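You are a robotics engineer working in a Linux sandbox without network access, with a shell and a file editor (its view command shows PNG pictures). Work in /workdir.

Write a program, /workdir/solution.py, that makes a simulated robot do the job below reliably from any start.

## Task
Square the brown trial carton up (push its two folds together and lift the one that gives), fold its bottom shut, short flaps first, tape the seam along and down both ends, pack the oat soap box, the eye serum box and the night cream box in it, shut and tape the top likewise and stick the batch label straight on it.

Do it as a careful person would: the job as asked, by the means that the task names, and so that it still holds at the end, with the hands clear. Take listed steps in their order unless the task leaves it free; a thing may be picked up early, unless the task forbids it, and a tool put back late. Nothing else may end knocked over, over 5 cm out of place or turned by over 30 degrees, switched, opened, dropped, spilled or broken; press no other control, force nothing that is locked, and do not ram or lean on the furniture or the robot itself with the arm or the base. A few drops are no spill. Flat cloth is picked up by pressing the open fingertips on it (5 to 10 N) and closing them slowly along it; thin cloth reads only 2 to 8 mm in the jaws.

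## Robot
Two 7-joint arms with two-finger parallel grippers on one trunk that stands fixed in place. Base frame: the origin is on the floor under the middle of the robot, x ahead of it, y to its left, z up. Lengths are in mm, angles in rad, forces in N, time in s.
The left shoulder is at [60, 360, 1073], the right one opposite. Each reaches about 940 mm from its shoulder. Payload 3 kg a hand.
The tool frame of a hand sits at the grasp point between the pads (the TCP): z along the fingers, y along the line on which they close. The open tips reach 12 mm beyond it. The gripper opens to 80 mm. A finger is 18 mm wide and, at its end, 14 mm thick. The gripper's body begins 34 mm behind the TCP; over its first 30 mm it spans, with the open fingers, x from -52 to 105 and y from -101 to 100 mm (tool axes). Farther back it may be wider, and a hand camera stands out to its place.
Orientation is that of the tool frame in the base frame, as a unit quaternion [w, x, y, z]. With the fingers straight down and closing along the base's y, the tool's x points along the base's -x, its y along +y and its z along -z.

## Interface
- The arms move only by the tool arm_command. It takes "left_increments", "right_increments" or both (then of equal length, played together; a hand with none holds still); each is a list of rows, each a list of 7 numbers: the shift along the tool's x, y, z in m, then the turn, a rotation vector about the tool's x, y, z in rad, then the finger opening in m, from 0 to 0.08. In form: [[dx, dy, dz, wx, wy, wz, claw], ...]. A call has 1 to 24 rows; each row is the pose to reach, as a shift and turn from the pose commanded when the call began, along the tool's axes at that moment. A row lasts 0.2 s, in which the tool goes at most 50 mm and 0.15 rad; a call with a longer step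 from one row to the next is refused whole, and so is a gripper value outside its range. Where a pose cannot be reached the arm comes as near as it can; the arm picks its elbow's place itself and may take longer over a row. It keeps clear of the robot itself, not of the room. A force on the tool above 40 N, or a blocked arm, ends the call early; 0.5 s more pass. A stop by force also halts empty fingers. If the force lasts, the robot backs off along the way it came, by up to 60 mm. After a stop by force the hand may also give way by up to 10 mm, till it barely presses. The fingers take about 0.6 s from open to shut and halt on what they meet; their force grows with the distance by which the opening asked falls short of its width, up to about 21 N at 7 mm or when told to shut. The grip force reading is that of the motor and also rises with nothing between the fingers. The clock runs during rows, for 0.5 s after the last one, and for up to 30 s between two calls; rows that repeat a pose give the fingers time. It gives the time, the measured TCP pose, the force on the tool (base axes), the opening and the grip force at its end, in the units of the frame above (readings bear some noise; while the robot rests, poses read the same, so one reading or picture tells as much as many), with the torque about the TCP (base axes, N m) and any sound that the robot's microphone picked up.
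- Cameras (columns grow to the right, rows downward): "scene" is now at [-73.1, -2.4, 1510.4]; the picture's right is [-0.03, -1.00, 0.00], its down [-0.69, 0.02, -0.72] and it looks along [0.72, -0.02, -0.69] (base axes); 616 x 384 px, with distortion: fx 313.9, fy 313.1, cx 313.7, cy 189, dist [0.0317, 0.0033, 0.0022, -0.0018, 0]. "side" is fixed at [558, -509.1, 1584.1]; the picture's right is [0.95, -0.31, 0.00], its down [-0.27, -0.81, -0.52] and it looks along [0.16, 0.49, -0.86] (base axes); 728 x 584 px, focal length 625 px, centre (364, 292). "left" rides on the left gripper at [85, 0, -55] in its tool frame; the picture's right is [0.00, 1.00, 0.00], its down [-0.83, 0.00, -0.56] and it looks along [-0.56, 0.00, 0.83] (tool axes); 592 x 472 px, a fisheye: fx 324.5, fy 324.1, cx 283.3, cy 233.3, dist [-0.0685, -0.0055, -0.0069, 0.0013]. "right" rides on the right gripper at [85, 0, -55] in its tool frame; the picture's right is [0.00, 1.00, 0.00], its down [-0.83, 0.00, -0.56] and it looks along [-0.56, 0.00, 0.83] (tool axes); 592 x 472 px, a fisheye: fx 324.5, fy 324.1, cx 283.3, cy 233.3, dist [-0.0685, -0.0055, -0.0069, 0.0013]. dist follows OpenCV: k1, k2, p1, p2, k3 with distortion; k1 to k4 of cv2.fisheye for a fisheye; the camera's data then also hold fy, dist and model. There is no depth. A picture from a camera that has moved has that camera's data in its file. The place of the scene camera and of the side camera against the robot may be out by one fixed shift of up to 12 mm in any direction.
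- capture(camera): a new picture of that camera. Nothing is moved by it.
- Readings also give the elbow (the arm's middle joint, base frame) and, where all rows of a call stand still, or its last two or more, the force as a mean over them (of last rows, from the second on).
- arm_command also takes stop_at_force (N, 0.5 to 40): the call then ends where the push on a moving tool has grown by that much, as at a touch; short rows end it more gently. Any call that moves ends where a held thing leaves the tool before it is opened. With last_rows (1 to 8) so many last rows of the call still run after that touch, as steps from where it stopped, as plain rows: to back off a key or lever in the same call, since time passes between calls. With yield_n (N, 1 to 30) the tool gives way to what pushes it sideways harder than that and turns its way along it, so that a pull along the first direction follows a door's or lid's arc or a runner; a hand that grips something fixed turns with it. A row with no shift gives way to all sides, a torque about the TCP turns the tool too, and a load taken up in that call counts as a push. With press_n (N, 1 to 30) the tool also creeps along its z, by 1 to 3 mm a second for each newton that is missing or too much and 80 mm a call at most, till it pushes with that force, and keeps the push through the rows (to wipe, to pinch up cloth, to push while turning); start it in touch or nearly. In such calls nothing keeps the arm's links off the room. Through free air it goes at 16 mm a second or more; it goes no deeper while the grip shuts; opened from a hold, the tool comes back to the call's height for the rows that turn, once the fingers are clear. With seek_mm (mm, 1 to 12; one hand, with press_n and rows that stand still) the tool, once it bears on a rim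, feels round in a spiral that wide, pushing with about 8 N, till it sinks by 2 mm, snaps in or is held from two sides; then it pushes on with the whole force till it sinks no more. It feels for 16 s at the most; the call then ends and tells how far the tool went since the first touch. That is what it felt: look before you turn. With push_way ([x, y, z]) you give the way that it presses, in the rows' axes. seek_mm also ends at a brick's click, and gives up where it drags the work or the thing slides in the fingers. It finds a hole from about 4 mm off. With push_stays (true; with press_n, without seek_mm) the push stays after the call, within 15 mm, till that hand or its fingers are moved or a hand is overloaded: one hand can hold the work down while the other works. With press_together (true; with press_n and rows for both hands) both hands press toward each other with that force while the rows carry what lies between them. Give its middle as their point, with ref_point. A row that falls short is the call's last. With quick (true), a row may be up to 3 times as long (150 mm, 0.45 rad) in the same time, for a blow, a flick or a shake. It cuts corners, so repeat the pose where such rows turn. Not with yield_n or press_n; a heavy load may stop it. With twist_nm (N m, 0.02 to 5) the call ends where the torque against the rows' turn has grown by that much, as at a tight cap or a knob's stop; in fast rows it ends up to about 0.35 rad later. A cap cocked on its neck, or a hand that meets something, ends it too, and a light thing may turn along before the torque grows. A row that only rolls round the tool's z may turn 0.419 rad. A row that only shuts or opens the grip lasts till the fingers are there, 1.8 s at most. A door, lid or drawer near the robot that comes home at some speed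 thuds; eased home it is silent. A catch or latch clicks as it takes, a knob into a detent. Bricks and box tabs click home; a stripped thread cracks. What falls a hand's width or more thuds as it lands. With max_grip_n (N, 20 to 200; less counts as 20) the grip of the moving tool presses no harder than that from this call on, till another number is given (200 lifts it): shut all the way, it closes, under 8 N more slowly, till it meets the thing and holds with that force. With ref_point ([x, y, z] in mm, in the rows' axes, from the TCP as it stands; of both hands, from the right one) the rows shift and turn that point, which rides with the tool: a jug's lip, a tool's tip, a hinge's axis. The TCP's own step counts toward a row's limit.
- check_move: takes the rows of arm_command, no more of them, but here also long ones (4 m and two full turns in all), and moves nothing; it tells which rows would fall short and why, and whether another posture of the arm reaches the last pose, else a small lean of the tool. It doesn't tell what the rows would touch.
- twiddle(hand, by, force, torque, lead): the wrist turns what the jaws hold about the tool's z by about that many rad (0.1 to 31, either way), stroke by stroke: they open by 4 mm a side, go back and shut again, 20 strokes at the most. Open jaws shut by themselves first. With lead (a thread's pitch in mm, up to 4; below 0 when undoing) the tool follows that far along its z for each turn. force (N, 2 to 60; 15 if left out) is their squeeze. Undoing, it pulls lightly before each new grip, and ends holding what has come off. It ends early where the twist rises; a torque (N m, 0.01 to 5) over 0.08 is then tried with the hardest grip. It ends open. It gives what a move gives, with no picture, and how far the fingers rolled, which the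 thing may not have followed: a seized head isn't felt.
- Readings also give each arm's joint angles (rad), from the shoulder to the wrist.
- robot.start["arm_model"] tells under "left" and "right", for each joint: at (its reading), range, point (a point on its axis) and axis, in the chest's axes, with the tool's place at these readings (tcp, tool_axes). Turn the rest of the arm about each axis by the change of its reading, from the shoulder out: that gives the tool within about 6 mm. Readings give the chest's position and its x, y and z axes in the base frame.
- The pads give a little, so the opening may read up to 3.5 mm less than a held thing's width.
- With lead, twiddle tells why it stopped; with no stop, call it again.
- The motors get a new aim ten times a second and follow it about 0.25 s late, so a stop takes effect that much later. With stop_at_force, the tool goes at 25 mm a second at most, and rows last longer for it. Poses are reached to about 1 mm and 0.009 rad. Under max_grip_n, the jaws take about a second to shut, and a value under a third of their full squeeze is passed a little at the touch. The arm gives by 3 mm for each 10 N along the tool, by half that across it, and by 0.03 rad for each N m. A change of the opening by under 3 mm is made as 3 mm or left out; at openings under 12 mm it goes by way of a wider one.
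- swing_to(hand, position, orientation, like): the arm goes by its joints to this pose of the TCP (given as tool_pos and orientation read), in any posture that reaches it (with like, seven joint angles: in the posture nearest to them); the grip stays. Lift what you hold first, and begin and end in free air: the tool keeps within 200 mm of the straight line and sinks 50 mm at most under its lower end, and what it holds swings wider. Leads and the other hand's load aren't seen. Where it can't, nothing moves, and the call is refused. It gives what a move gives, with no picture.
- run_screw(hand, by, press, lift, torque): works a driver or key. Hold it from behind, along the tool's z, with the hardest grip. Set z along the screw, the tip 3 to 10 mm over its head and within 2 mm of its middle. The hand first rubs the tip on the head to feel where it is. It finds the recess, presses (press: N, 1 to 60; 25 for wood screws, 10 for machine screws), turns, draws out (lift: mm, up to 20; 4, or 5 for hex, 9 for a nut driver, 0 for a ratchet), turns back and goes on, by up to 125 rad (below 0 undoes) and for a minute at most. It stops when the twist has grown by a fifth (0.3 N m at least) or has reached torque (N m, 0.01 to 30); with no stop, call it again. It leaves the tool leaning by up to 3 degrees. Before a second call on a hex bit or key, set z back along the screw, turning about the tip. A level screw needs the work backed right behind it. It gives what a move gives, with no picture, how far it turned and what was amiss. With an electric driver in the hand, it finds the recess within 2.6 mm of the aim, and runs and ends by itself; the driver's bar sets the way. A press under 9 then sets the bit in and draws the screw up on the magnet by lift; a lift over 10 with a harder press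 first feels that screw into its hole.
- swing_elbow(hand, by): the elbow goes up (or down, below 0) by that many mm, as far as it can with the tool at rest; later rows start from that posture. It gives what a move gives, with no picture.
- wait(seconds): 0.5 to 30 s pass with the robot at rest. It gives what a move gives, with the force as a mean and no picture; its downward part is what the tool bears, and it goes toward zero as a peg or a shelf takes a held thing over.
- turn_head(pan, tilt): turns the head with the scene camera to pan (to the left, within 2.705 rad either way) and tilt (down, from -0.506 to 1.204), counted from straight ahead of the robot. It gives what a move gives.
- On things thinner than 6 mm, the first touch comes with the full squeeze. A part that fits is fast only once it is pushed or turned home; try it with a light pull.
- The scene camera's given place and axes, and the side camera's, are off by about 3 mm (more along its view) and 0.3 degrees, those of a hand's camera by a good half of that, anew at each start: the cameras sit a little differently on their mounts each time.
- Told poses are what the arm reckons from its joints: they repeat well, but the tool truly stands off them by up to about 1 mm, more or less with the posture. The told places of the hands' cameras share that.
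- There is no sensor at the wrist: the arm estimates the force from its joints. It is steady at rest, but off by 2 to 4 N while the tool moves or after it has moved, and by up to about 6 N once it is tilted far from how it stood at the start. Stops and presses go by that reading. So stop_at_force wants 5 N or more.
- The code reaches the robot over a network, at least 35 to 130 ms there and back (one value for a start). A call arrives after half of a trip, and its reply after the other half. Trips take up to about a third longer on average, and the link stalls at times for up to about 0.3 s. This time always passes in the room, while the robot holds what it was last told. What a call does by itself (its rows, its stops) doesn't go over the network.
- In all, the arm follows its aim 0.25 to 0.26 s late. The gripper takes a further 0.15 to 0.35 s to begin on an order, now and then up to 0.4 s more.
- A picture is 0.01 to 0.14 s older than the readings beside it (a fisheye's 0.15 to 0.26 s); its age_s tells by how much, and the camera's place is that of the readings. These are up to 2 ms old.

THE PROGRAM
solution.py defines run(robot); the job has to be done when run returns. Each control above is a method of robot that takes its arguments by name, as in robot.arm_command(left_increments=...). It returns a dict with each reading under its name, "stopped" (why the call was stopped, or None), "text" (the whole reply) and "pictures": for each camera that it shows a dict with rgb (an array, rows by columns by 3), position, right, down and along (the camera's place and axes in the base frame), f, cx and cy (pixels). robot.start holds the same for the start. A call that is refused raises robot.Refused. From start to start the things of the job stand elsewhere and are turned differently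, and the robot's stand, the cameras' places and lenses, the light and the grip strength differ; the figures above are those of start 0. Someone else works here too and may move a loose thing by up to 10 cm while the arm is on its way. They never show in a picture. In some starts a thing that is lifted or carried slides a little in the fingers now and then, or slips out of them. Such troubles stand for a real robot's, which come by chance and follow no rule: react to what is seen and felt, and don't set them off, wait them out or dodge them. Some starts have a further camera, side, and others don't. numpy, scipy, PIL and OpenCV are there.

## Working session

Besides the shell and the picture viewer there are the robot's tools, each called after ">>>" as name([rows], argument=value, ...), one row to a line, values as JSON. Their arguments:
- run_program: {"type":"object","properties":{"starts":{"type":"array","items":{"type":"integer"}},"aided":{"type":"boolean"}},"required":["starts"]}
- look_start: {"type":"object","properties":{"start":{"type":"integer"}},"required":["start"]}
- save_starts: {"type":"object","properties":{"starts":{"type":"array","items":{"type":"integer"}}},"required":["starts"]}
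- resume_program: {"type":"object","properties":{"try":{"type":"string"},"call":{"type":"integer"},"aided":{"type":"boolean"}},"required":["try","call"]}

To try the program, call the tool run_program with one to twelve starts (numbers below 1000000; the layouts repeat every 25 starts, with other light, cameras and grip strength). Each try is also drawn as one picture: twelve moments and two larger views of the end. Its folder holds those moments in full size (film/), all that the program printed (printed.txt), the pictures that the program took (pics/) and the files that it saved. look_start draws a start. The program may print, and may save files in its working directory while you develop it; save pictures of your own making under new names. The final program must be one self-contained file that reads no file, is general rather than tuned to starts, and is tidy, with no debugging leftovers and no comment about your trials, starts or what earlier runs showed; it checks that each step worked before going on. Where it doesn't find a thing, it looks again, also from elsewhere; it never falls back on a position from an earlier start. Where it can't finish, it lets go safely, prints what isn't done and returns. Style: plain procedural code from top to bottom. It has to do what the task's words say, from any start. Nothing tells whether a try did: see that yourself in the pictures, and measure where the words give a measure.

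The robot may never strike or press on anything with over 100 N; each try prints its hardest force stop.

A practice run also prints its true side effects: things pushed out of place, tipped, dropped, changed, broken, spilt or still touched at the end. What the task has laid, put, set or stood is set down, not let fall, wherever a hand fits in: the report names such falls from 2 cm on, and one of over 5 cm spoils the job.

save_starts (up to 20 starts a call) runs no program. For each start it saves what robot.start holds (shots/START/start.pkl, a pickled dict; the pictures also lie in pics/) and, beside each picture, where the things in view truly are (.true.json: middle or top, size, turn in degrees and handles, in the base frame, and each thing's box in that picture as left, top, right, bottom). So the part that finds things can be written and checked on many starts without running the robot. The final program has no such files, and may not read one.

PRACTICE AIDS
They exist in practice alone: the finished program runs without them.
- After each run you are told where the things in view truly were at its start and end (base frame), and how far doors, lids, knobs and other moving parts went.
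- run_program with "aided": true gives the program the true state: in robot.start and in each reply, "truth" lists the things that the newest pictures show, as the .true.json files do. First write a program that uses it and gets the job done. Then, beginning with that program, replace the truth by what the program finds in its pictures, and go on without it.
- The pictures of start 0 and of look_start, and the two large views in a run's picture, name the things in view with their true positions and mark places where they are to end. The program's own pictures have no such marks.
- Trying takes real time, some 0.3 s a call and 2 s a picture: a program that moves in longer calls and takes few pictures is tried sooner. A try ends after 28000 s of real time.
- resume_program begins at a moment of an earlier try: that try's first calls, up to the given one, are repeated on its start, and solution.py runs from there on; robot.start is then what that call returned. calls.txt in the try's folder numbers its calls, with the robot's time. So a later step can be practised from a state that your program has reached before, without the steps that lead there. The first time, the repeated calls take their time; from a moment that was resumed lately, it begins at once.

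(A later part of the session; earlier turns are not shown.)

```bash
cd /workdir; ./lg 057_start0 | tail -60; echo ------; ./lg 057_start7 | tail -60
```

```text
    box oat soap box None true ([609.0, -346.0, 745.0], 164.0, 0)
    box oat soap box None true ([609.0, -346.0, 745.0], 164.0, 0)
    box oat soap box None true ([609.0, -346.0, 745.0], 164.0, 0)
    box oat soap box (array([ 603.7, -346. ]), 163, 52.0) true ([609.0, -346.0, 745.0], 164.0, 0)
> take_box @53 t=68
    box eye serum box (array([ 824.1, -208.6]), 37, 34.0) true ([826.0, -206.0, 747.0], -142.0, 0)
    box eye serum box None true ([917.0, -230.0, 747.0], -148.0, 0)
    box eye serum box (array([ 913.8, -232.5]), 30, 34.0) true ([917.0, -230.0, 747.0], -148.0, 0)
> take_box @66 t=87
    box oat soap box None true ([609.0, -346.0, 745.0], 164.0, 0)
    box oat soap box None true ([609.0, -346.0, 745.0], 164.0, 0)
    box oat soap box (array([ 598.3, -346. ]), 163, 52.0) true ([609.0, -346.0, 745.0], 164.0, 0)
> take_box @74 t=96
    box eye serum box (array([ 912.1, -233.5]), 32, 34.0) true ([917.0, -230.0, 747.0], -148.0, 0)
    park eye serum box [ 890.9 -246.7  758. ] lean [ 24.2  15.1 -49.4] -> [ 911. -513.  730.]
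    box eye serum box None true ([918.0, -514.0, 747.0], -180.0, 0)
    box eye serum box (array([ 914.3, -515.1]), 0, 34.0) true ([918.0, -514.0, 747.0], -180.0, 0)
> take_box @90 t=122
    box oat soap box None true ([609.0, -346.0, 745.0], 164.0, 0)
    box oat soap box None true ([609.0, -346.0, 745.0], 164.0, 0)
    box oat soap box None true ([609.0, -346.0, 745.0], 164.0, 0)
    box oat soap box None true ([609.0, -346.0, 745.0], 164.0, 0)
    box oat soap box (array([ 604., -346.]), 163, 52.0) true ([609.0, -346.0, 745.0], 164.0, 0)
> take_box @107 t=142
    box oat soap box None true ([609.0, -346.0, 745.0], 164.0, 0)
    box oat soap box None true ([609.0, -346.0, 745.0], 164.0, 0)
    box oat soap box (array([ 598.2, -345.7]), 162, 52.0) true ([609.0, -346.0, 745.0], 164.0, 0)
> take_box @115 t=150
    box oat soap box None true ([609.0, -346.0, 745.0], 164.0, 0)
    box oat soap box None true ([609.0, -346.0, 745.0], 164.0, 0)
    box oat soap box None true ([609.0, -346.0, 745.0], 164.0, 0)
    box oat soap box None true ([609.0, -346.0, 745.0], 164.0, 0)
    box oat soap box (array([ 603.8, -346.1]), 164, 52.0) true ([609.0, -346.0, 745.0], 164.0, 0)
> take_box @132 t=169
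    box oat soap box None true ([609.0, -346.0, 745.0], 164.0, 0)
    box oat soap box (array([ 602.5, -342.9]), 167, 52.0) true ([609.0, -346.0, 745.0], 164.0, 0)
> take_box @137 t=174
    box oat soap box None true ([609.0, -346.0, 745.0], 164.0, 0)
    box oat soap box None true ([609.0, -346.0, 745.0], 164.0, 0)
    box oat soap box None true ([609.0, -346.0, 745.0], 164.0, 0)
    box oat soap box None true ([609.0, -346.0, 745.0], 164.0, 0)
    box oat soap box (array([ 603.8, -346. ]), 164, 52.0) true ([609.0, -346.0, 745.0], 164.0, 0)
> take_box @154 t=192
    box oat soap box None true ([609.0, -346.0, 745.0], 164.0, 0)
    box oat soap box None true ([609.0, -346.0, 745.0], 164.0, 0)
    box oat soap box (array([ 598.3, -345.8]), 163, 52.0) true ([609.0, -346.0, 745.0], 164.0, 0)
> take_box @162 t=200
    box oat soap box None true ([609.0, -346.0, 745.0], 164.0, 0)
    box oat soap box None true ([609.0, -346.0, 745.0], 164.0, 0)
    box oat soap box (array([ 595.5, -344.8]), 162, 52.0) true ([609.0, -346.0, 745.0], 164.0, 0)
    TROUBLE park_boxes the boxes could not be set aside
DEV EXC 170     persist(step, *values)
    ~~~~~~~^^^^^^^^^^^^^^^
  File "solution.py", line 1414, in persist
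    return step(*values)
  File "solution.py", line 742, in park_boxes
    raise RuntimeError("the boxes could not be set aside")
RuntimeError: the boxes could not be set aside

END @170 t=208.8 real=245
------
   table 541.0 -422.0
STEP 1 set the boxes aside @5 t=6
    box oat soap box None true ([626.0, -235.0, 745.0], -31.0, 0)
    box oat soap box None true ([626.0, -235.0, 745.0], -31.0, 0)
    box oat soap box (array([ 627.6, -230.8]), 149, 52.0) true ([626.0, -235.0, 745.0], -31.0, 0)
    box eye serum box (array([ 840.3, -168.6]), 81, 34.0) true ([840.0, -171.0, 747.0], -99.0, 0)
    box night cream box (array([ 629.7, -116.9]), 124, 52.0) true ([629.0, -118.0, 750.0], -146.0, 0)
> take_box @23 t=28
    box oat soap box None true ([626.0, -235.0, 745.0], -31.0, 0)
    box oat soap box None true ([626.0, -235.0, 745.0], -31.0, 0)
    box oat soap box (array([ 625.8, -232.3]), 149, 52.0) true ([626.0, -235.0, 745.0], -31.0, 0)
> take_box @31 t=38
    box eye serum box (array([ 841. , -167.6]), 81, 34.0) true ([840.0, -171.0, 747.0], -99.0, 0)
    park eye serum box [ 841.  -167.6  758. ] lean [  4.4  28.2 -49.4] -> [ 796. -360.  730.]
    box eye serum box None true ([793.0, -360.0, 747.0], 180.0, 0)
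    box eye serum box (array([ 793. , -358.1]), 180, 34.0) true ([793.0, -360.0, 747.0], 180.0, 0)
> take_box @47 t=64
    box night cream box (array([ 630., -116.]), 34, 52.0) true ([629.0, -118.0, 750.0], -146.0, 0)
    park night cream box [ 630. -116.  761.] lean [  0.   0. -57.] -> [ 696. -360.  730.]
    box night cream box (array([ 695.1, -358.2]), 91, 52.0) true ([695.0, -360.0, 750.0], -180.0, 0)
> take_box @60 t=88
    box oat soap box None true ([626.0, -235.0, 745.0], -31.0, 0)
    box oat soap box None true ([626.0, -235.0, 745.0], -31.0, 0)
    box oat soap box (array([ 623.8, -231.2]), 149, 52.0) true ([626.0, -235.0, 745.0], -31.0, 0)
> take_box @68 t=98
    box oat soap box None true ([626.0, -235.0, 745.0], -31.0, 0)
    box oat soap box None true ([626.0, -235.0, 745.0], -31.0, 0)
    box oat soap box (array([ 624.8, -231.7]), 149, 52.0) true ([626.0, -235.0, 745.0], -31.0, 0)
> take_box @76 t=108
    box oat soap box None true ([626.0, -235.0, 745.0], -31.0, 0)
    box oat soap box None true ([626.0, -235.0, 745.0], -31.0, 0)
    box oat soap box (array([ 622.6, -230.6]), 148, 52.0) true ([626.0, -235.0, 745.0], -31.0, 0)
> take_box @84 t=118
    box oat soap box (array([ 626.9, -231.8]), 149, 52.0) true ([626.0, -235.0, 745.0], -31.0, 0)
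    park oat soap box [ 626.9 -231.8  751. ] lean [  0.   0. -57.] -> [ 606. -360.  730.]
    box oat soap box (array([ 607.5, -358.1]), 179, 52.0) true ([607.0, -360.0, 745.0], 0.0, 0)
STEP 2 square the carton @100 t=150
> fetch_carton @100 t=150
    flat (array([716.8, 134.3, 730. ]), np.float64(91.75101304168068))
    T  @106 bb=0 bw=178 fb=0 lb=0 lw=2 rb=-0 rw=2 | mid [715.5 133.  736. ] az 91.3 | inside [669.0, 207.0, 808.0] y-89 tNone
    flat (array([709.4, -83.3, 730. ]), np.float64(94.703832622957))
    T  @114 bb=0 bw=178 fb=0 lb=0 lw=2 rb=-0 rw=2 | mid [708.  -84.5 736. ] az 94.2 | inside [658.0, -13.0, 808.0] y-86 tNone
    flat (array([705.7, -82.8, 730. ]), np.float64(94.39063162127316))
    T  @122 bb=0 bw=178 fb=0 lb=0 lw=2 rb=-0 rw=2 | mid [704.5 -84.  736. ] az 93.9 | inside [654.0, -12.0, 808.0] y-86 tNone
    flat (array([704.1, -83.4, 730. ]), np.float64(94.37263656234035))
    T  @130 bb=0 bw=178 fb=0 lb=0 lw=2 rb=-0 rw=2 | mid [702.5 -84.5 736. ] az 93.9 | inside [653.0, -13.0, 808.0] y-86 tNone
    flat (array([703.9, -83.7, 730. ]), np.float64(94.24869428363787))
    T  @138 bb=0 bw=178 fb=0 lb=0 lw=2 rb=-0 rw=2 | mid [702.5 -84.5 736. ] az 93.9 | inside [653.0, -13.0, 808.0] y-86 tNone
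    flat (array([703.8, -84.2, 730. ]), np.float64(94.243860013008))
    T  @146 bb=0 bw=178 fb=0 lb=0 lw=2 rb=-0 rw=2 | mid [702.5 -85.  736. ] az 93.9 | inside [653.0, -13.0, 808.0] y-86 tNone
    TROUBLE square_carton the flat carton could not be drawn into place
DEV EXC 146     ~~~~~~~~~~~~^^
  File "solution.py", line 1487, in g
    try: return f(*a, **k)
                ~^^^^^^^^^
  File "solution.py", line 777, in fetch_carton
    raise RuntimeError("the flat carton could not be drawn into place")
RuntimeError: the flat carton could not be drawn into place

END @146 t=233.4 real=269
```

```bash
cd /workdir/src; wc -l *.py; cat a_motion.py
```

```text
  272 a_motion.py
   52 arms.py
  322 b_vision.py
  148 c_boxes.py
  337 d_erect.py
  202 e_tape.py
   41 f_pack.py
   58 g_label.py
   21 mk.py
   28 off.py
   86 overlay.py
   67 z_run.py
 1634 total
"""Erects, tapes, packs, shuts and labels a carton with two arms.

Lengths are in mm and angles in degrees, in the base frame. A pose is (position, rotation matrix).
A step that cannot be finished raises RuntimeError; run() then lets go and says what is left.
"""
import itertools
import re

import cv2
import numpy as np
from scipy.spatial.transform import Rotation

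HANDS = ("left", "right")
X, Y, UP = np.eye(3)
TABLE = 730.0
TIP = 12.6                        # from the TCP to the ends of the fingers
LENGTH, WIDTH = 223.0, 153.0      # the carton, from the middle of a wall to that of the opposite one
WALL, FLAP, CARD = 101.0, 75.0, 3.0
END = (LENGTH + CARD) / 2         # from its middle to the outside of an end wall
FLAT = 372.0                      # the flat carton, from fold to fold
FEEDER_TOP = TABLE + 75
ROLLER = np.array([-191.5, -32.5, -16.4])      # the middle of the tape gun's roller, in the axes of the hand that holds it
SAG = 1.5                         # how far the gun's weight turns that hand when the gun is level
LABEL_OUT = -35.0                 # from the seam to the middle of the label
BOXES = {"oat soap box": ("orange", (80.0, 52.0, 30.0)),
         "eye serum box": ("teal", (100.0, 34.0, 34.0)),
         "night cream box": ("purple", (52.0, 52.0, 40.0))}
# How a box is packed: its side of the seam, how far from the seam its middle and the TCP go, the tilt of the hand
# and the height at which its foot is let go.
STOWED = {"oat soap box": (1, 32.0, 24.0, -30.0, TABLE + 4),
          "night cream box": (-1, 45.0, 28.0, -27.0, TABLE + 9),
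          "eye serum box": (1, 20.0, 20.0, -30.0, TABLE + 43)}
PARKED = {"oat soap box": 65.0, "night cream box": 155.0, "eye serum box": 255.0}      # from the table's front edge
BOTTOM_UP, UPRIGHT = 907.5, 834.0      # the height of the long flaps' hinges as the carton stands
SPREAD, FOLDED = -41.0, 44.0           # the angles to which the long flaps spring back
ELBOW_OUT = [-1.9, 0.83, 1.97, 2.27, -0.77, 1.36, 0.45]      # joint angles of an arm at rest
ELBOW_UP = [-0.15, -0.24, 0.0, 2.32, 0.0, 1.07, -0.15]

S = {}                            # the robot, its last reply, the poses and openings last asked, what is known


# ---------------------------------------------------------------- geometry

def vec(*numbers):
    return np.array(numbers, float)


def unit(v):
    return np.asarray(v, float) / np.linalg.norm(v)


def sin(degrees):
    return np.sin(np.radians(degrees))


def cos(degrees):
    return np.cos(np.radians(degrees))


def wrap(degrees, period=360.0):
    return (degrees + period / 2) % period - period / 2


def heading(degrees):
    return vec(cos(degrees), sin(degrees), 0)


def azimuth(v):
    return np.degrees(np.arctan2(v[1], v[0]))


def level(p, z):
    return vec(p[0], p[1], z)


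def turned(axis, degrees):
    return Rotation.from_rotvec(unit(axis) * np.radians(degrees)).as_matrix()


def axes(z, x):
    """Tool orientation with the fingers along z and the camera on the side of x."""
    z = unit(z)
    x = unit(x - z * np.dot(x, z))
    return np.column_stack([x, np.cross(z, x), z])


def facing(way, tilt=0.0):
    """Fingers down and the camera toward the azimuth way; the wrist leans that way by tilt."""
    return axes(-UP * cos(tilt) - heading(way) * sin(tilt), heading(way))


def by_tip(p, r):
    """The pose that has the ends of the fingers at p."""
    return p - TIP * r[:, 2], r


def shoulder(hand):
    return S["chest"] + vec(60, 360 if hand == "left" else -360, 0)


def in_reach(hand, pose):
    back = shoulder(hand) - (pose[0] - 207 * pose[1][:, 2])
    along = back @ pose[1][:, 2]
    return np.hypot(along, np.sqrt(back @ back - along ** 2) - 88) < 703


def roll_of(hand, pose):
    """How far the wrist is rolled from the middle of its range."""
    lean = Rotation.align_vectors([-UP], [pose[1][:, 2]])[0].as_matrix()
    middle = azimuth(pose[0] - shoulder(hand)) + (135 if hand == "left" else 225)
    return wrap(azimuth(lean @ pose[1][:, 0]) - middle), middle, Rotation.from_matrix(lean.T).as_rotvec()


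def can_take(hand, pose):
    return in_reach(hand, pose) and abs(roll_of(hand, pose)[0]) < 155


def drawn_back(pose, by):
    return pose[0] - by * pose[1][:, 2], pose[1]


def lattice(x0, x1, y0, y1, z0, z1):
    lines = [np.linspace(a, b, 2 + int(abs(b - a) / 14)) for a, b in ((x0, x1), (y0, y1), (z0, z1))]
    return np.stack(np.meshgrid(*lines), -1).reshape(-1, 3)


def hand_points(pose, opening):
    """Points that fill a hand: its body, the block behind it, the camera, the flange and the fingers."""
    parts = [(-20, 20, -101, 101, -105, -34), (-53, -30, -16, 16, -82, -44), (76, 111, -13, 13, -80, -48),
             (-44, 44, -44, 44, -150, -110)]
    for side in (-1, 1):
        parts += [(-9, 9, side * opening / 2, side * (opening / 2 + 14), -8, TIP),
                  (-9, 9, side * opening / 2, side * (opening / 2 + 27), -34, -15)]
    return pose[0] + np.vstack([lattice(*part) for part in parts]) @ pose[1].T


def room(points, blocks):
    """How far points stay from upright blocks, each given as (middle of its foot, azimuth, size)."""
    return min([(np.abs((points - p - UP * size[2] / 2) @ turned(UP, yaw)) - vec(*size) / 2).max(1).min()
                for p, yaw, size in blocks], default=np.inf)


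# ---------------------------------------------------------------- moving

def measured(hand):
    w, x, y, z = S["last"][hand + "_orientation"]
    return vec(*S["last"][hand + "_tool_pos"]), Rotation.from_quat([x, y, z, w]).as_matrix()


def force(hand):
    return vec(*S["last"][hand + "_wrist_force"])


def gap(hand):
    return S["last"][hand + "_finger_gap"]


def need(good, trouble):
    if not good:
        raise RuntimeError(trouble)


def blend(a, b, t):
    turn = Rotation.from_matrix(a[1].T @ b[1]).as_rotvec()
    return a[0] + (b[0] - a[0]) * t, a[1] @ Rotation.from_rotvec(turn * t).as_matrix()


def rows_for(paths, step, turn):
    """Cuts each hand's list of poses into the same number of short steps."""
    dense = {hand: [] for hand in paths}
    at = {hand: S["aim"][hand] for hand in paths}
    for k in range(max(map(len, paths.values()))):
        goal = {hand: path[min(k, len(path) - 1)] for hand, path in paths.items()}
        count = max(max(np.linalg.norm(goal[hand][0] - at[hand][0]) / step,
                        Rotation.from_matrix(at[hand][1].T @ goal[hand][1]).magnitude() / turn) for hand in paths)
        count = max(1, int(np.ceil(count - 1e-6)))
        for hand in paths:
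            dense[hand] += [blend(at[hand], goal[hand], (i + 1) / count) for i in range(count)]
        at = goal
    return dense


def attempt(paths, step=40.0, turn=0.13, claw=None, **options):
    """Moves hands through lists of poses, in step with each other. Returns why they stopped early, or None."""
    if claw is not None:
        S["claw"].update({hand: float(np.clip(claw, 0, 80)) for hand in paths})
    dense = rows_for(paths, step, turn)
    for first in range(0, len(next(iter(dense.values()))), 24):
        part = {hand: [S["aim"][hand]] + poses[first:first + 24] for hand, poses in dense.items()}
        rows = {hand + "_increments": [
            [*map(float, poses[0][1].T @ (p - poses[0][0]) / 1000),
             *map(float, Rotation.from_matrix(poses[0][1].T @ r).as_rotvec()), S["claw"][hand] / 1000]
            for p, r in poses[1:]] for hand, poses in part.items()}
        S["last"] = S["robot"].arm_command(**rows, **options)
        S["sounds"] += re.findall(r"\w+", " ".join(re.findall(r"heard:(.*)", S["last"]["text"])))
        why = S["last"]["stopped"] or ("out of reach" if "out of reach" in S["last"]["text"] else None)
        for hand, poses in part.items():
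            if why and "lies on the row's line" in why:
                row = int(re.search(r"row (\d+)", why).group(1))
                near = poses[max(0, row - 3):row + 1]
                fine = [blend(a, b, t) for a, b in zip(near, near[1:]) for t in np.linspace(0, 1, 41)]
                S["aim"][hand] = min(fine, key=lambda pose: np.linalg.norm(pose[0] - measured(hand)[0]))
            else:
                S["aim"][hand] = measured(hand) if why or "press_n" in options else poses[-1]
        if why:
            for hand in HANDS:
                if hand not in paths and "force" in why:
                    S["aim"][hand] = measured(hand)
            return why
    return None


def follow(paths, **options):
    why = attempt(paths, **options)
    need(why is None, f"a move was stopped ({why})")


def move(hand, p=None, r=None, **options):
    aim = S["aim"][hand]
    follow({hand: [(aim[0] if p is None else p, aim[1] if r is None else r)]}, **options)


def shift(hand, by, **options):
    move(hand, S["aim"][hand][0] + by, **options)


def both(pairs, **options):
    """Moves the two hands through a list of (left pose, right pose)."""
    follow({"left": [pair[0] for pair in pairs], "right": [pair[1] for pair in pairs]}, **options)


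def feel(hand, p, newtons=6.0):
    """Moves slowly toward p. Tells whether the hand met something on the way."""
    why = attempt({hand: [(p, S["aim"][hand][1])]}, step=5, stop_at_force=newtons)
    need(why is None or "force" in why, f"a move was stopped ({why})")
    return why is not None


def pause(seconds):
    S["last"] = S["robot"].wait(seconds=seconds)


def route(hand, pose, height):
    """Poses that lead up to a height, across and down to a pose, rolling the wrist the way that it can go."""
    start = S["aim"][hand]
    ends = [(level(p, max(p[2], height)), r) for p, r in (start, pose)]
    (roll0, middle0, lean0), (roll1, middle1, lean1) = roll_of(hand, ends[0]), roll_of(hand, ends[1])
    way0, way1 = middle0 + roll0, middle1 + roll1
    across = [(ends[0][0] + (ends[1][0] - ends[0][0]) * t,
               Rotation.from_rotvec(lean0 + (lean1 - lean0) * t).as_matrix() @ facing(way0 + (way1 - way0) * t))
              for t in (0.25, 0.5, 0.75)]
    for k, (p, r) in enumerate(across):
        while not in_reach(hand, (p, r)):
            p = p + 10 * unit(shoulder(hand) - p) * [1, 1, 0]
        across[k] = p, r
    return [ends[0], *across, ends[1], pose]


def travel(hand, pose, height, **options):
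    follow({hand: route(hand, pose, height)}, **options)


def travel_both(pair, height, **options):
    follow({hand: route(hand, pose, height) for hand, pose in zip(HANDS, pair)}, **options)


def rest(*hands, posture=ELBOW_UP):
    """Takes hands out of the way and brings their arms back to the same posture each time."""
    poses = {hand: (vec(520, 430 if hand == "left" else -430, 1080), facing(180)) for hand in hands}
    follow({hand: route(hand, pose, 1050) for hand, pose in poses.items()})
    for hand, (p, _) in poses.items():
        S["last"] = S["robot"].swing_to(hand=hand, position=p.tolist(), orientation=[0.0, 0.0, 1.0, 0.0], like=posture)
```

```bash
cd /workdir/src; tail -n +272 a_motion.py; cat b_vision.py
```

```text
        S["last"] = S["robot"].swing_to(hand=hand, position=p.tolist(), orientation=[0.0, 0.0, 1.0, 0.0], like=posture)


# ---------------------------------------------------------------- seeing

def project(picture, points):
    """Pixel places (column, row) of points, and whether they lie in the picture."""
    d = points - picture["position"]
    x, y, z = d @ picture["right"], d @ picture["down"], d @ picture["along"]
    k = picture.get("dist", np.zeros(5))
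    if picture.get("model") == "fisheye":
        r = np.maximum(np.hypot(x, y), 1e-9)
        a = np.minimum(np.arctan2(r, z), 1.4)
        scale = a * (1 + k[0] * a**2 + k[1] * a**4 + k[2] * a**6 + k[3] * a**8) / r
        u, v = x * scale, y * scale
        clear = (a < 0.93) & (v < 0.24)      # inside the lens's circle and above the hand's own fingers
    else:
        x, y = np.clip(x / np.maximum(z, 1e-3), -3, 3), np.clip(y / np.maximum(z, 1e-3), -3, 3)
        r2 = x * x + y * y
        scale = 1 + k[0] * r2 + k[1] * r2**2 + k[4] * r2**3
        u = x * scale + 2 * k[2] * x * y + k[3] * (r2 + 2 * x * x)
        v = y * scale + k[2] * (r2 + 2 * y * y) + 2 * k[3] * x * y
        clear = z > 0
    column, row = picture["f"] * u + picture["cx"], picture.get("fy", picture["f"]) * v + picture["cy"]
    rows, columns = picture["rgb"].shape[:2]
    return column, row, clear & (column >= 1) & (column < columns - 2) & (row >= 1) & (row < rows - 2)


def colours_at(picture, points):
    column, row, seen = project(picture, points)
    return cv2.remap(picture["rgb"], column.astype(np.float32), row.astype(np.float32), cv2.INTER_LINEAR), seen


def snapshot(camera):
    """A new picture, with the colour that the grey table has in it."""
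    if camera != "scene":
        pause(0.5)
    picture = dict(S["robot"].capture(camera=camera)["pictures"][camera])
    if camera == "right":
        picture["position"] = picture["position"] - S["aim"]["right"][1] @ S["camera error"]
    return with_grey(picture)


def with_grey(picture):
    xs, ys = np.meshgrid(np.arange(610, 900, 4.0), np.arange(-550, 850, 4.0))
    rgb, seen = colours_at(picture, np.dstack([xs, ys, np.full_like(xs, TABLE)]))
    rgb = rgb[seen & (rgb.min(2) > 70)].astype(float)
    tint = 1 - rgb.min(1) / rgb.max(1)
    dull = rgb[tint <= np.percentile(tint, 10) + 0.08] if len(rgb) > 200 else np.full((1, 3), 150.0)
    picture["grey"] = np.median(dull, axis=0)
    return picture


def chart(picture, origin, across, along, size, grain):
    """The picture redrawn on a plane round origin: columns run across, rows along, grain mm to a cell."""
    us, vs = [np.arange(-half, half + grain / 2, grain) for half in size]
    points = origin + us[None, :, None] * across + vs[:, None, None] * along
    rgb, seen = colours_at(picture, points)
    rgb = (cv2.GaussianBlur(rgb.astype(np.float32), (0, 0), 0.8) + 4) / (picture["grey"] + 4)
    return {"eye": vec(*picture["position"]), "points": points, "seen": seen, "grain": grain, "across": across,
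            "along": along, "light": rgb.mean(2), "red": np.log(rgb[..., 0] / rgb[..., 1]),
            "yellow": np.log(rgb[..., 1] / rgb[..., 2])}


def from_above(picture, middle, size, grain, z=TABLE):
    """A chart of the level plane z, round the place where middle shows against that plane."""
    eye = vec(*picture["position"])
    return chart(picture, eye + (middle - eye) * (z - eye[2]) / (middle[2] - eye[2]), X, Y, size, grain)


def tinted(view, colour):
    red, yellow, lit = view["red"], view["yellow"], view["seen"] & (view["light"] > 0.16)
    return lit & {"brown": (red * 0.5 + yellow * 0.87 > 0.22) & (yellow > 0.15) & (red > 0.05),
                  "orange": (red > 0.2) & (red - 0.5 * yellow > 0.1) & (yellow > 0.08),
                  "teal": (red < -0.2) & (yellow > 0.3 * red),
                  "purple": (yellow < -0.17) & (red > 0.06),
                  "blue": (yellow < -0.12) & (red < -0.07) & (yellow < 0.45 * red),
                  "grey": np.hypot(red, yellow) < 0.15,
                  "white": (np.hypot(red, yellow) < 0.2) & (view["light"] > 1.2)}[colour]


def patches(view, mask, join=0.0, least=100.0):
    """The parts of a mask, largest first; those less than join apart count as one."""
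    mask = cv2.morphologyEx(mask.astype(np.uint8), cv2.MORPH_OPEN, np.ones((2, 2), np.uint8))
    size = 2 * int(join / view["grain"] / 2) + 1
    count, labels = cv2.connectedComponents(
        cv2.dilate(mask, cv2.getStructuringElement(cv2.MORPH_ELLIPSE, (size, size))))
    areas = np.bincount(labels[mask > 0], minlength=count) * view["grain"] ** 2
    return [(labels == k) & (mask > 0) for k in np.argsort(-areas) if k and areas[k] >= least]


def filled(mask):
    """The convex outline of a mask, filled."""
    hull = cv2.convexHull(cv2.findNonZero(mask.astype(np.uint8)))
    return cv2.fillConvexPoly(np.zeros(mask.shape, np.uint8), hull, 1) > 0


def raised(view, point, z):
    """Where the line of sight through a point of a chart passes the height z."""
    return view["eye"] + (point - view["eye"]) * (z - view["eye"][2]) / (point[2] - view["eye"][2])


def shadow(view, parts):
    """The cells of a chart that convex parts, each given by its corners, would hide."""
    eye, corner = view["eye"], view["points"][0, 0]
    normal = np.cross(view["across"], view["along"])
    image = np.zeros(view["seen"].shape, np.uint8)
    for part in parts:
        d = part - eye
        d = eye - corner + d * ((corner - eye) @ normal / (d @ normal))[:, None]
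        cells = np.clip(np.column_stack([d @ view["across"], d @ view["along"]]) / view["grain"], -9000, 9000)
        cv2.fillConvexPoly(image, cv2.convexHull(np.round(cells * 16).astype(np.int32)), 255, cv2.LINE_AA, 4)
    return cv2.erode(image, np.ones((3, 3), np.uint8)) / np.float32(510) + image / np.float32(510)


def fit(view, mask, trusted, shape, guess, blurs=(12, 5, 2)):
    """The numbers for which shape(*numbers) best covers a mask, and the share of the two that then agrees."""
    numbers, target = vec(*guess), mask.astype(np.float32)
    for blur in blurs:
        def misfit(values):
            return cv2.GaussianBlur((shadow(view, shape(*values)) - target) * trusted, (0, 0),
                                    blur / view["grain"])[::2, ::2].ravel()
        for _ in range(8):
            now = misfit(numbers)
            slopes = np.column_stack([(misfit(numbers + d) - now) / 0.7 for d in 0.7 * np.eye(len(numbers))])
            change = -np.linalg.solve(slopes.T @ slopes + 1e-3 * np.eye(len(numbers)), slopes.T @ now)
            numbers += change / max(1.0, np.abs(change).max() / (2 * blur))
            if np.abs(change).max() < 0.04 * blur:
                break
    drawn = shadow(view, shape(*numbers)) > 0.5
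    return numbers, (drawn & mask & trusted).sum() / max(1, ((drawn | mask) & trusted).sum())


def block(x, y, yaw, size, bottom=TABLE):
    """The corners of an upright block."""
    return np.array([vec(x, y, bottom + c * size[2]) + heading(yaw) * a * size[0] + heading(yaw + 90) * b * size[1]
                     for a in (-0.5, 0.5) for b in (-0.5, 0.5) for c in (0, 1)])


def over_table(view, margin=8.0):
    points = view["points"]
    return view["seen"] & (points[..., 0] > S["front"] + margin) & (points[..., 1] > S["edge"] + margin)


def look_down(hand, p, height, way=180.0):
    """A picture of the hand's camera from above p, or from as near to there as the arm reaches."""
    pose = level(p, height), facing(way)
    while not in_reach(hand, pose):
        pose = pose[0] + 10 * unit(shoulder(hand) - pose[0]) * [1, 1, 0], pose[1]
    travel(hand, pose, height)
    return snapshot(hand)


def overview(picture):
    return chart(picture, vec(760, 150, TABLE), X, Y, (300, 800), 3.0)


def table_edges(picture):
    """The x of the table's front edge and the y of its right edge."""
    view = overview(picture)
    bare = tinted(view, "grey") & (view["light"] > 0.6)
    xs, ys = view["points"][0, :, 0], view["points"][:, 0, 1]
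    rise = np.cumsum(bare[(ys > -330) & (ys < 620)].mean(0)[::-1] - 0.22)[::-1]
    front = xs[np.argmax(rise)]
    rise = np.cumsum(bare[ys < 0][:, (xs > front + 20) & (xs < front + 300)].mean(1)[::-1] - 0.4)[::-1]
    return front, ys[np.argmax(rise)]


def spot_box(picture, name):
    """Roughly where a box lies, from a picture of the whole table; None if it does not show."""
    colour, size = BOXES[name]
    view = overview(picture)
    mask = tinted(view, colour) & over_table(view, -10) & (view["points"][..., 0] < 990)
    found = [raised(view, view["points"][part].mean(0), TABLE + 0.8 * size[2]) for part in patches(view, mask, 30, 400)]
    found = [p for p in found if p[1] < S["edge"] + 750]
    return found[0] if found else None


def locate_box(picture, name, near):
    """A box as (middle of its foot, azimuth of its length, size as it lies); None if it does not show in full."""
    colour, (length, width, height) = BOXES[name]
    view = from_above(picture, level(near, TABLE + height), (200, 200), 1.25)
    found = patches(view, tinted(view, colour) & over_table(view, -30), 36, 400)
    if not found:
        return None
    mask = filled(found[0])
    middle = raised(view, view["points"][mask].mean(0), TABLE + height / 2)
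    (_, _), (a, b), slant = cv2.minAreaRect(cv2.findNonZero(mask.astype(np.uint8)))
    tries = []
    for size, doubt in (((length, width, height), 0.0), ((length, height, width), 0.03)):
        for more in (0, 45, 90, 135) if length == width else (90 * (a < b),):
            (x, y, yaw), share = fit(view, mask, view["seen"], lambda x, y, yaw: [block(x, y, yaw, size)],
                                     (*middle[:2], slant + more), (5, 2))
            if view["seen"][shadow(view, [block(x, y, yaw, size)]) > 0.5].mean() > 0.9:
                tries.append((share - doubt, (vec(x, y, TABLE), yaw, size)))
        if tries and max(share for share, _ in tries) > 0.9:
            break
    share, box = max(tries, key=lambda result: result[0], default=(0, None))
    return box if share > 0.8 else None


def carton_mask(view, near, within):
    """The brown patch that is the carton, with its holes and slits closed."""
    around = np.linalg.norm(view["points"][..., :2] - near[:2], axis=2) < within
    brown = (tinted(view, "brown") & over_table(view) & around).astype(np.uint8)
    size = 2 * int(4 / view["grain"]) + 1
    brown = cv2.morphologyEx(brown, cv2.MORPH_CLOSE, np.ones((size, size), np.uint8))
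    found = patches(view, brown, 0, 8000)
    if not found:
        return None
    outline = cv2.findContours(found[0].astype(np.uint8), cv2.RETR_EXTERNAL, cv2.CHAIN_APPROX_SIMPLE)[0]
    return cv2.drawContours(np.zeros(brown.shape, np.uint8), outline, -1, 1, -1) > 0


def locate_flat(picture):
    """The middle of the flat carton and the azimuth from its right fold to its left; None if it does not show."""
    view = overview(picture)
    mask = carton_mask(view, vec(720, S["edge"] + 550), 520)
    if mask is None:
        return None
    middle = view["points"][mask].mean(0)
    slant = wrap(cv2.minAreaRect(cv2.findNonZero(mask.astype(np.uint8)))[2], 90) + 90
    view = chart(picture, middle, X, Y, (230, 260), 2.0)
    mask = carton_mask(view, middle, 260)
    if mask is None:
        return None
    size = (FLAT, WALL + 2 * FLAP - 1, 8)
    (x, y, yaw), share = fit(view, mask, over_table(view), lambda x, y, yaw: [block(x, y, yaw, size)],
                             (*middle[:2], slant))
    return (vec(x, y, TABLE), yaw) if share > 0.9 else None


def look_from(hand, eye, way=0.0, tilt=-21.0):
    """A picture taken with the hand's camera at eye; by default it looks straight down."""
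    r = facing(way, tilt)
    pose = eye - r @ vec(85, 0, -55), r
    travel(hand, pose, max(pose[0][2] - 60, S["clear"]))
    return snapshot(hand)


def fit_carton(picture, corners, guess):
    """Fits the outline of corners(x, y, ...) to that of the carton against the bare table. None if it does not fit."""
    view = chart(picture, vec(720, guess[1], TABLE), X, Y, (180, 380), 1.6)
    trusted = over_table(view, 14) & (view["points"][..., 0] < 872) & (view["points"][..., 1] > S["edge"] + 115)
    found = patches(view, tinted(view, "brown") & trusted, 8, 8000)
    if not found:
        return None
    numbers, share = fit(view, filled(found[0]), trusted, lambda *values: [corners(*values)], guess, (24, 10, 4, 2))
    print("    fit", numbers, round(share, 3)); said()  #DEV
    return numbers if share > 0.96 else None


def lying_tube(x, y, yaw, angle):
    """The corners of the open carton on its side, its end walls at an angle to the table."""
    lean = (WIDTH * cos(angle) / 2) * heading(yaw)
    bottom = block(x, y, yaw, (LENGTH + CARD - 1, WALL + 2 * FLAP - 4, 0))
    return np.vstack([bottom + lean, bottom - lean + UP * (WIDTH * sin(angle) + CARD)])


def lying_carton(x, y, yaw):
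    """The corners of the carton on its side, with its bottom shut and its open top toward the robot."""
    return block(*(vec(x, y, 0) + (FLAP - CARD) / 2 * heading(yaw + 90))[:2], yaw,
                 (LENGTH + CARD, WALL + FLAP + 1, WIDTH + CARD))


def standing_carton(x, y, yaw, hinge, long=0.0, short=0.0):
    """The corners of the carton on one end, with the long and short flaps at its other end bent in by these angles."""
    return np.vstack([block(x, y, yaw, (LENGTH + CARD, WIDTH + CARD, hinge - TABLE)),
                      block(x, y, yaw, (LENGTH - 1, WIDTH + CARD - 2 * FLAP * sin(long), 0), hinge + FLAP * cos(long)),
                      block(x, y, yaw, (LENGTH + CARD - 2 * FLAP * sin(short), WIDTH - 5, 0), hinge - 4 + FLAP * cos(short))])


def blue_parts(x, y, yaw):
    """The corners of the tape gun's handle and hub; (x, y) is where the hand takes the handle."""
    hub = vec(x, y, TABLE + 55) + 88 * heading(yaw) + 25.5 * heading(yaw + 90)
    return [block(*(vec(x, y, 0) - 37 * heading(yaw))[:2], yaw, (127, 21, 30), TABLE + 16),
            np.array([hub + 36 * heading(way) for way in range(0, 360, 20)])]


def locate_gun(picture, least=0.8):
    """Where the tape gun's handle is to be taken, and its azimuth toward the roll; None if it does not show."""
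    view = chart(picture, vec(750, S["edge"] + 980, TABLE + 50), X, Y, (260, 280), 1.25)
    mask = tinted(view, "blue")
    parts = [filled(part) for part in patches(view, mask, 4, 1500)[:4]]
    for hub, handle in itertools.permutations(parts, 2):
        p, q = view["points"][hub].mean(0), view["points"][handle].mean(0)
        stretch = [max(size) / min(size) for size in (cv2.minAreaRect(cv2.findNonZero(part.astype(np.uint8)))[1]
                                                      for part in (hub, handle))]
        if stretch[0] < 1.6 < stretch[1] and 100 < np.linalg.norm(p - q) < 160:
            yaw = azimuth(p - q) - 11.5
            (x, y, yaw), share = fit(view, hub | handle, view["seen"], blue_parts,
                                     (*(q + 37 * heading(yaw))[:2], yaw), (5, 2))
            print("    gun", vec(x, y, yaw), round(share, 2), true("blue tape gun"))  #DEV
            if share > least:
                return vec(x, y, TABLE), yaw
    return None


def white_oblong(view, size):
    """The middle and the azimuth, to within half a turn, of a white oblong in a level chart; None if there is none."""
    for part in patches(view, tinted(view, "white"), 0, 2000)[:4]:
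        outline = cv2.findContours(part.astype(np.uint8), cv2.RETR_EXTERNAL, cv2.CHAIN_APPROX_SIMPLE)[0]
        solid = cv2.drawContours(np.zeros(part.shape, np.uint8), outline, -1, 1, -1)
        mask = cv2.morphologyEx(solid, cv2.MORPH_OPEN, cv2.getStructuringElement(cv2.MORPH_ELLIPSE, (13, 13))) > 0
        if mask.any():
            _, (a, b), slant = cv2.minAreaRect(cv2.findNonZero(mask.astype(np.uint8)))
            middle = view["points"][filled(mask)].mean(0)
            (x, y, yaw), share = fit(view, filled(mask), view["seen"], lambda x, y, yaw: [block(x, y, yaw, size, middle[2])],
                                     (*middle[:2], slant + 90 * (a < b)), (4, 2))
            print("    white", vec(x, y, yaw), round(share, 2), true("batch label"))  #DEV
            if share > 0.85:
                return vec(x, y, middle[2]), yaw
    return None


def locate_label(picture):
    """The middle of the label on its feeder and the azimuth from its free end inward; None if it does not show."""
    view = chart(picture, vec(700, S["edge"] + 870, FEEDER_TOP), X, Y, (220, 220), 1.0)
    found = white_oblong(view, (100, 76, 0))
    if found is None:
        return None
    yaw = wrap(found[1], 180)
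    return found[0] + 6 * heading(yaw), yaw
```

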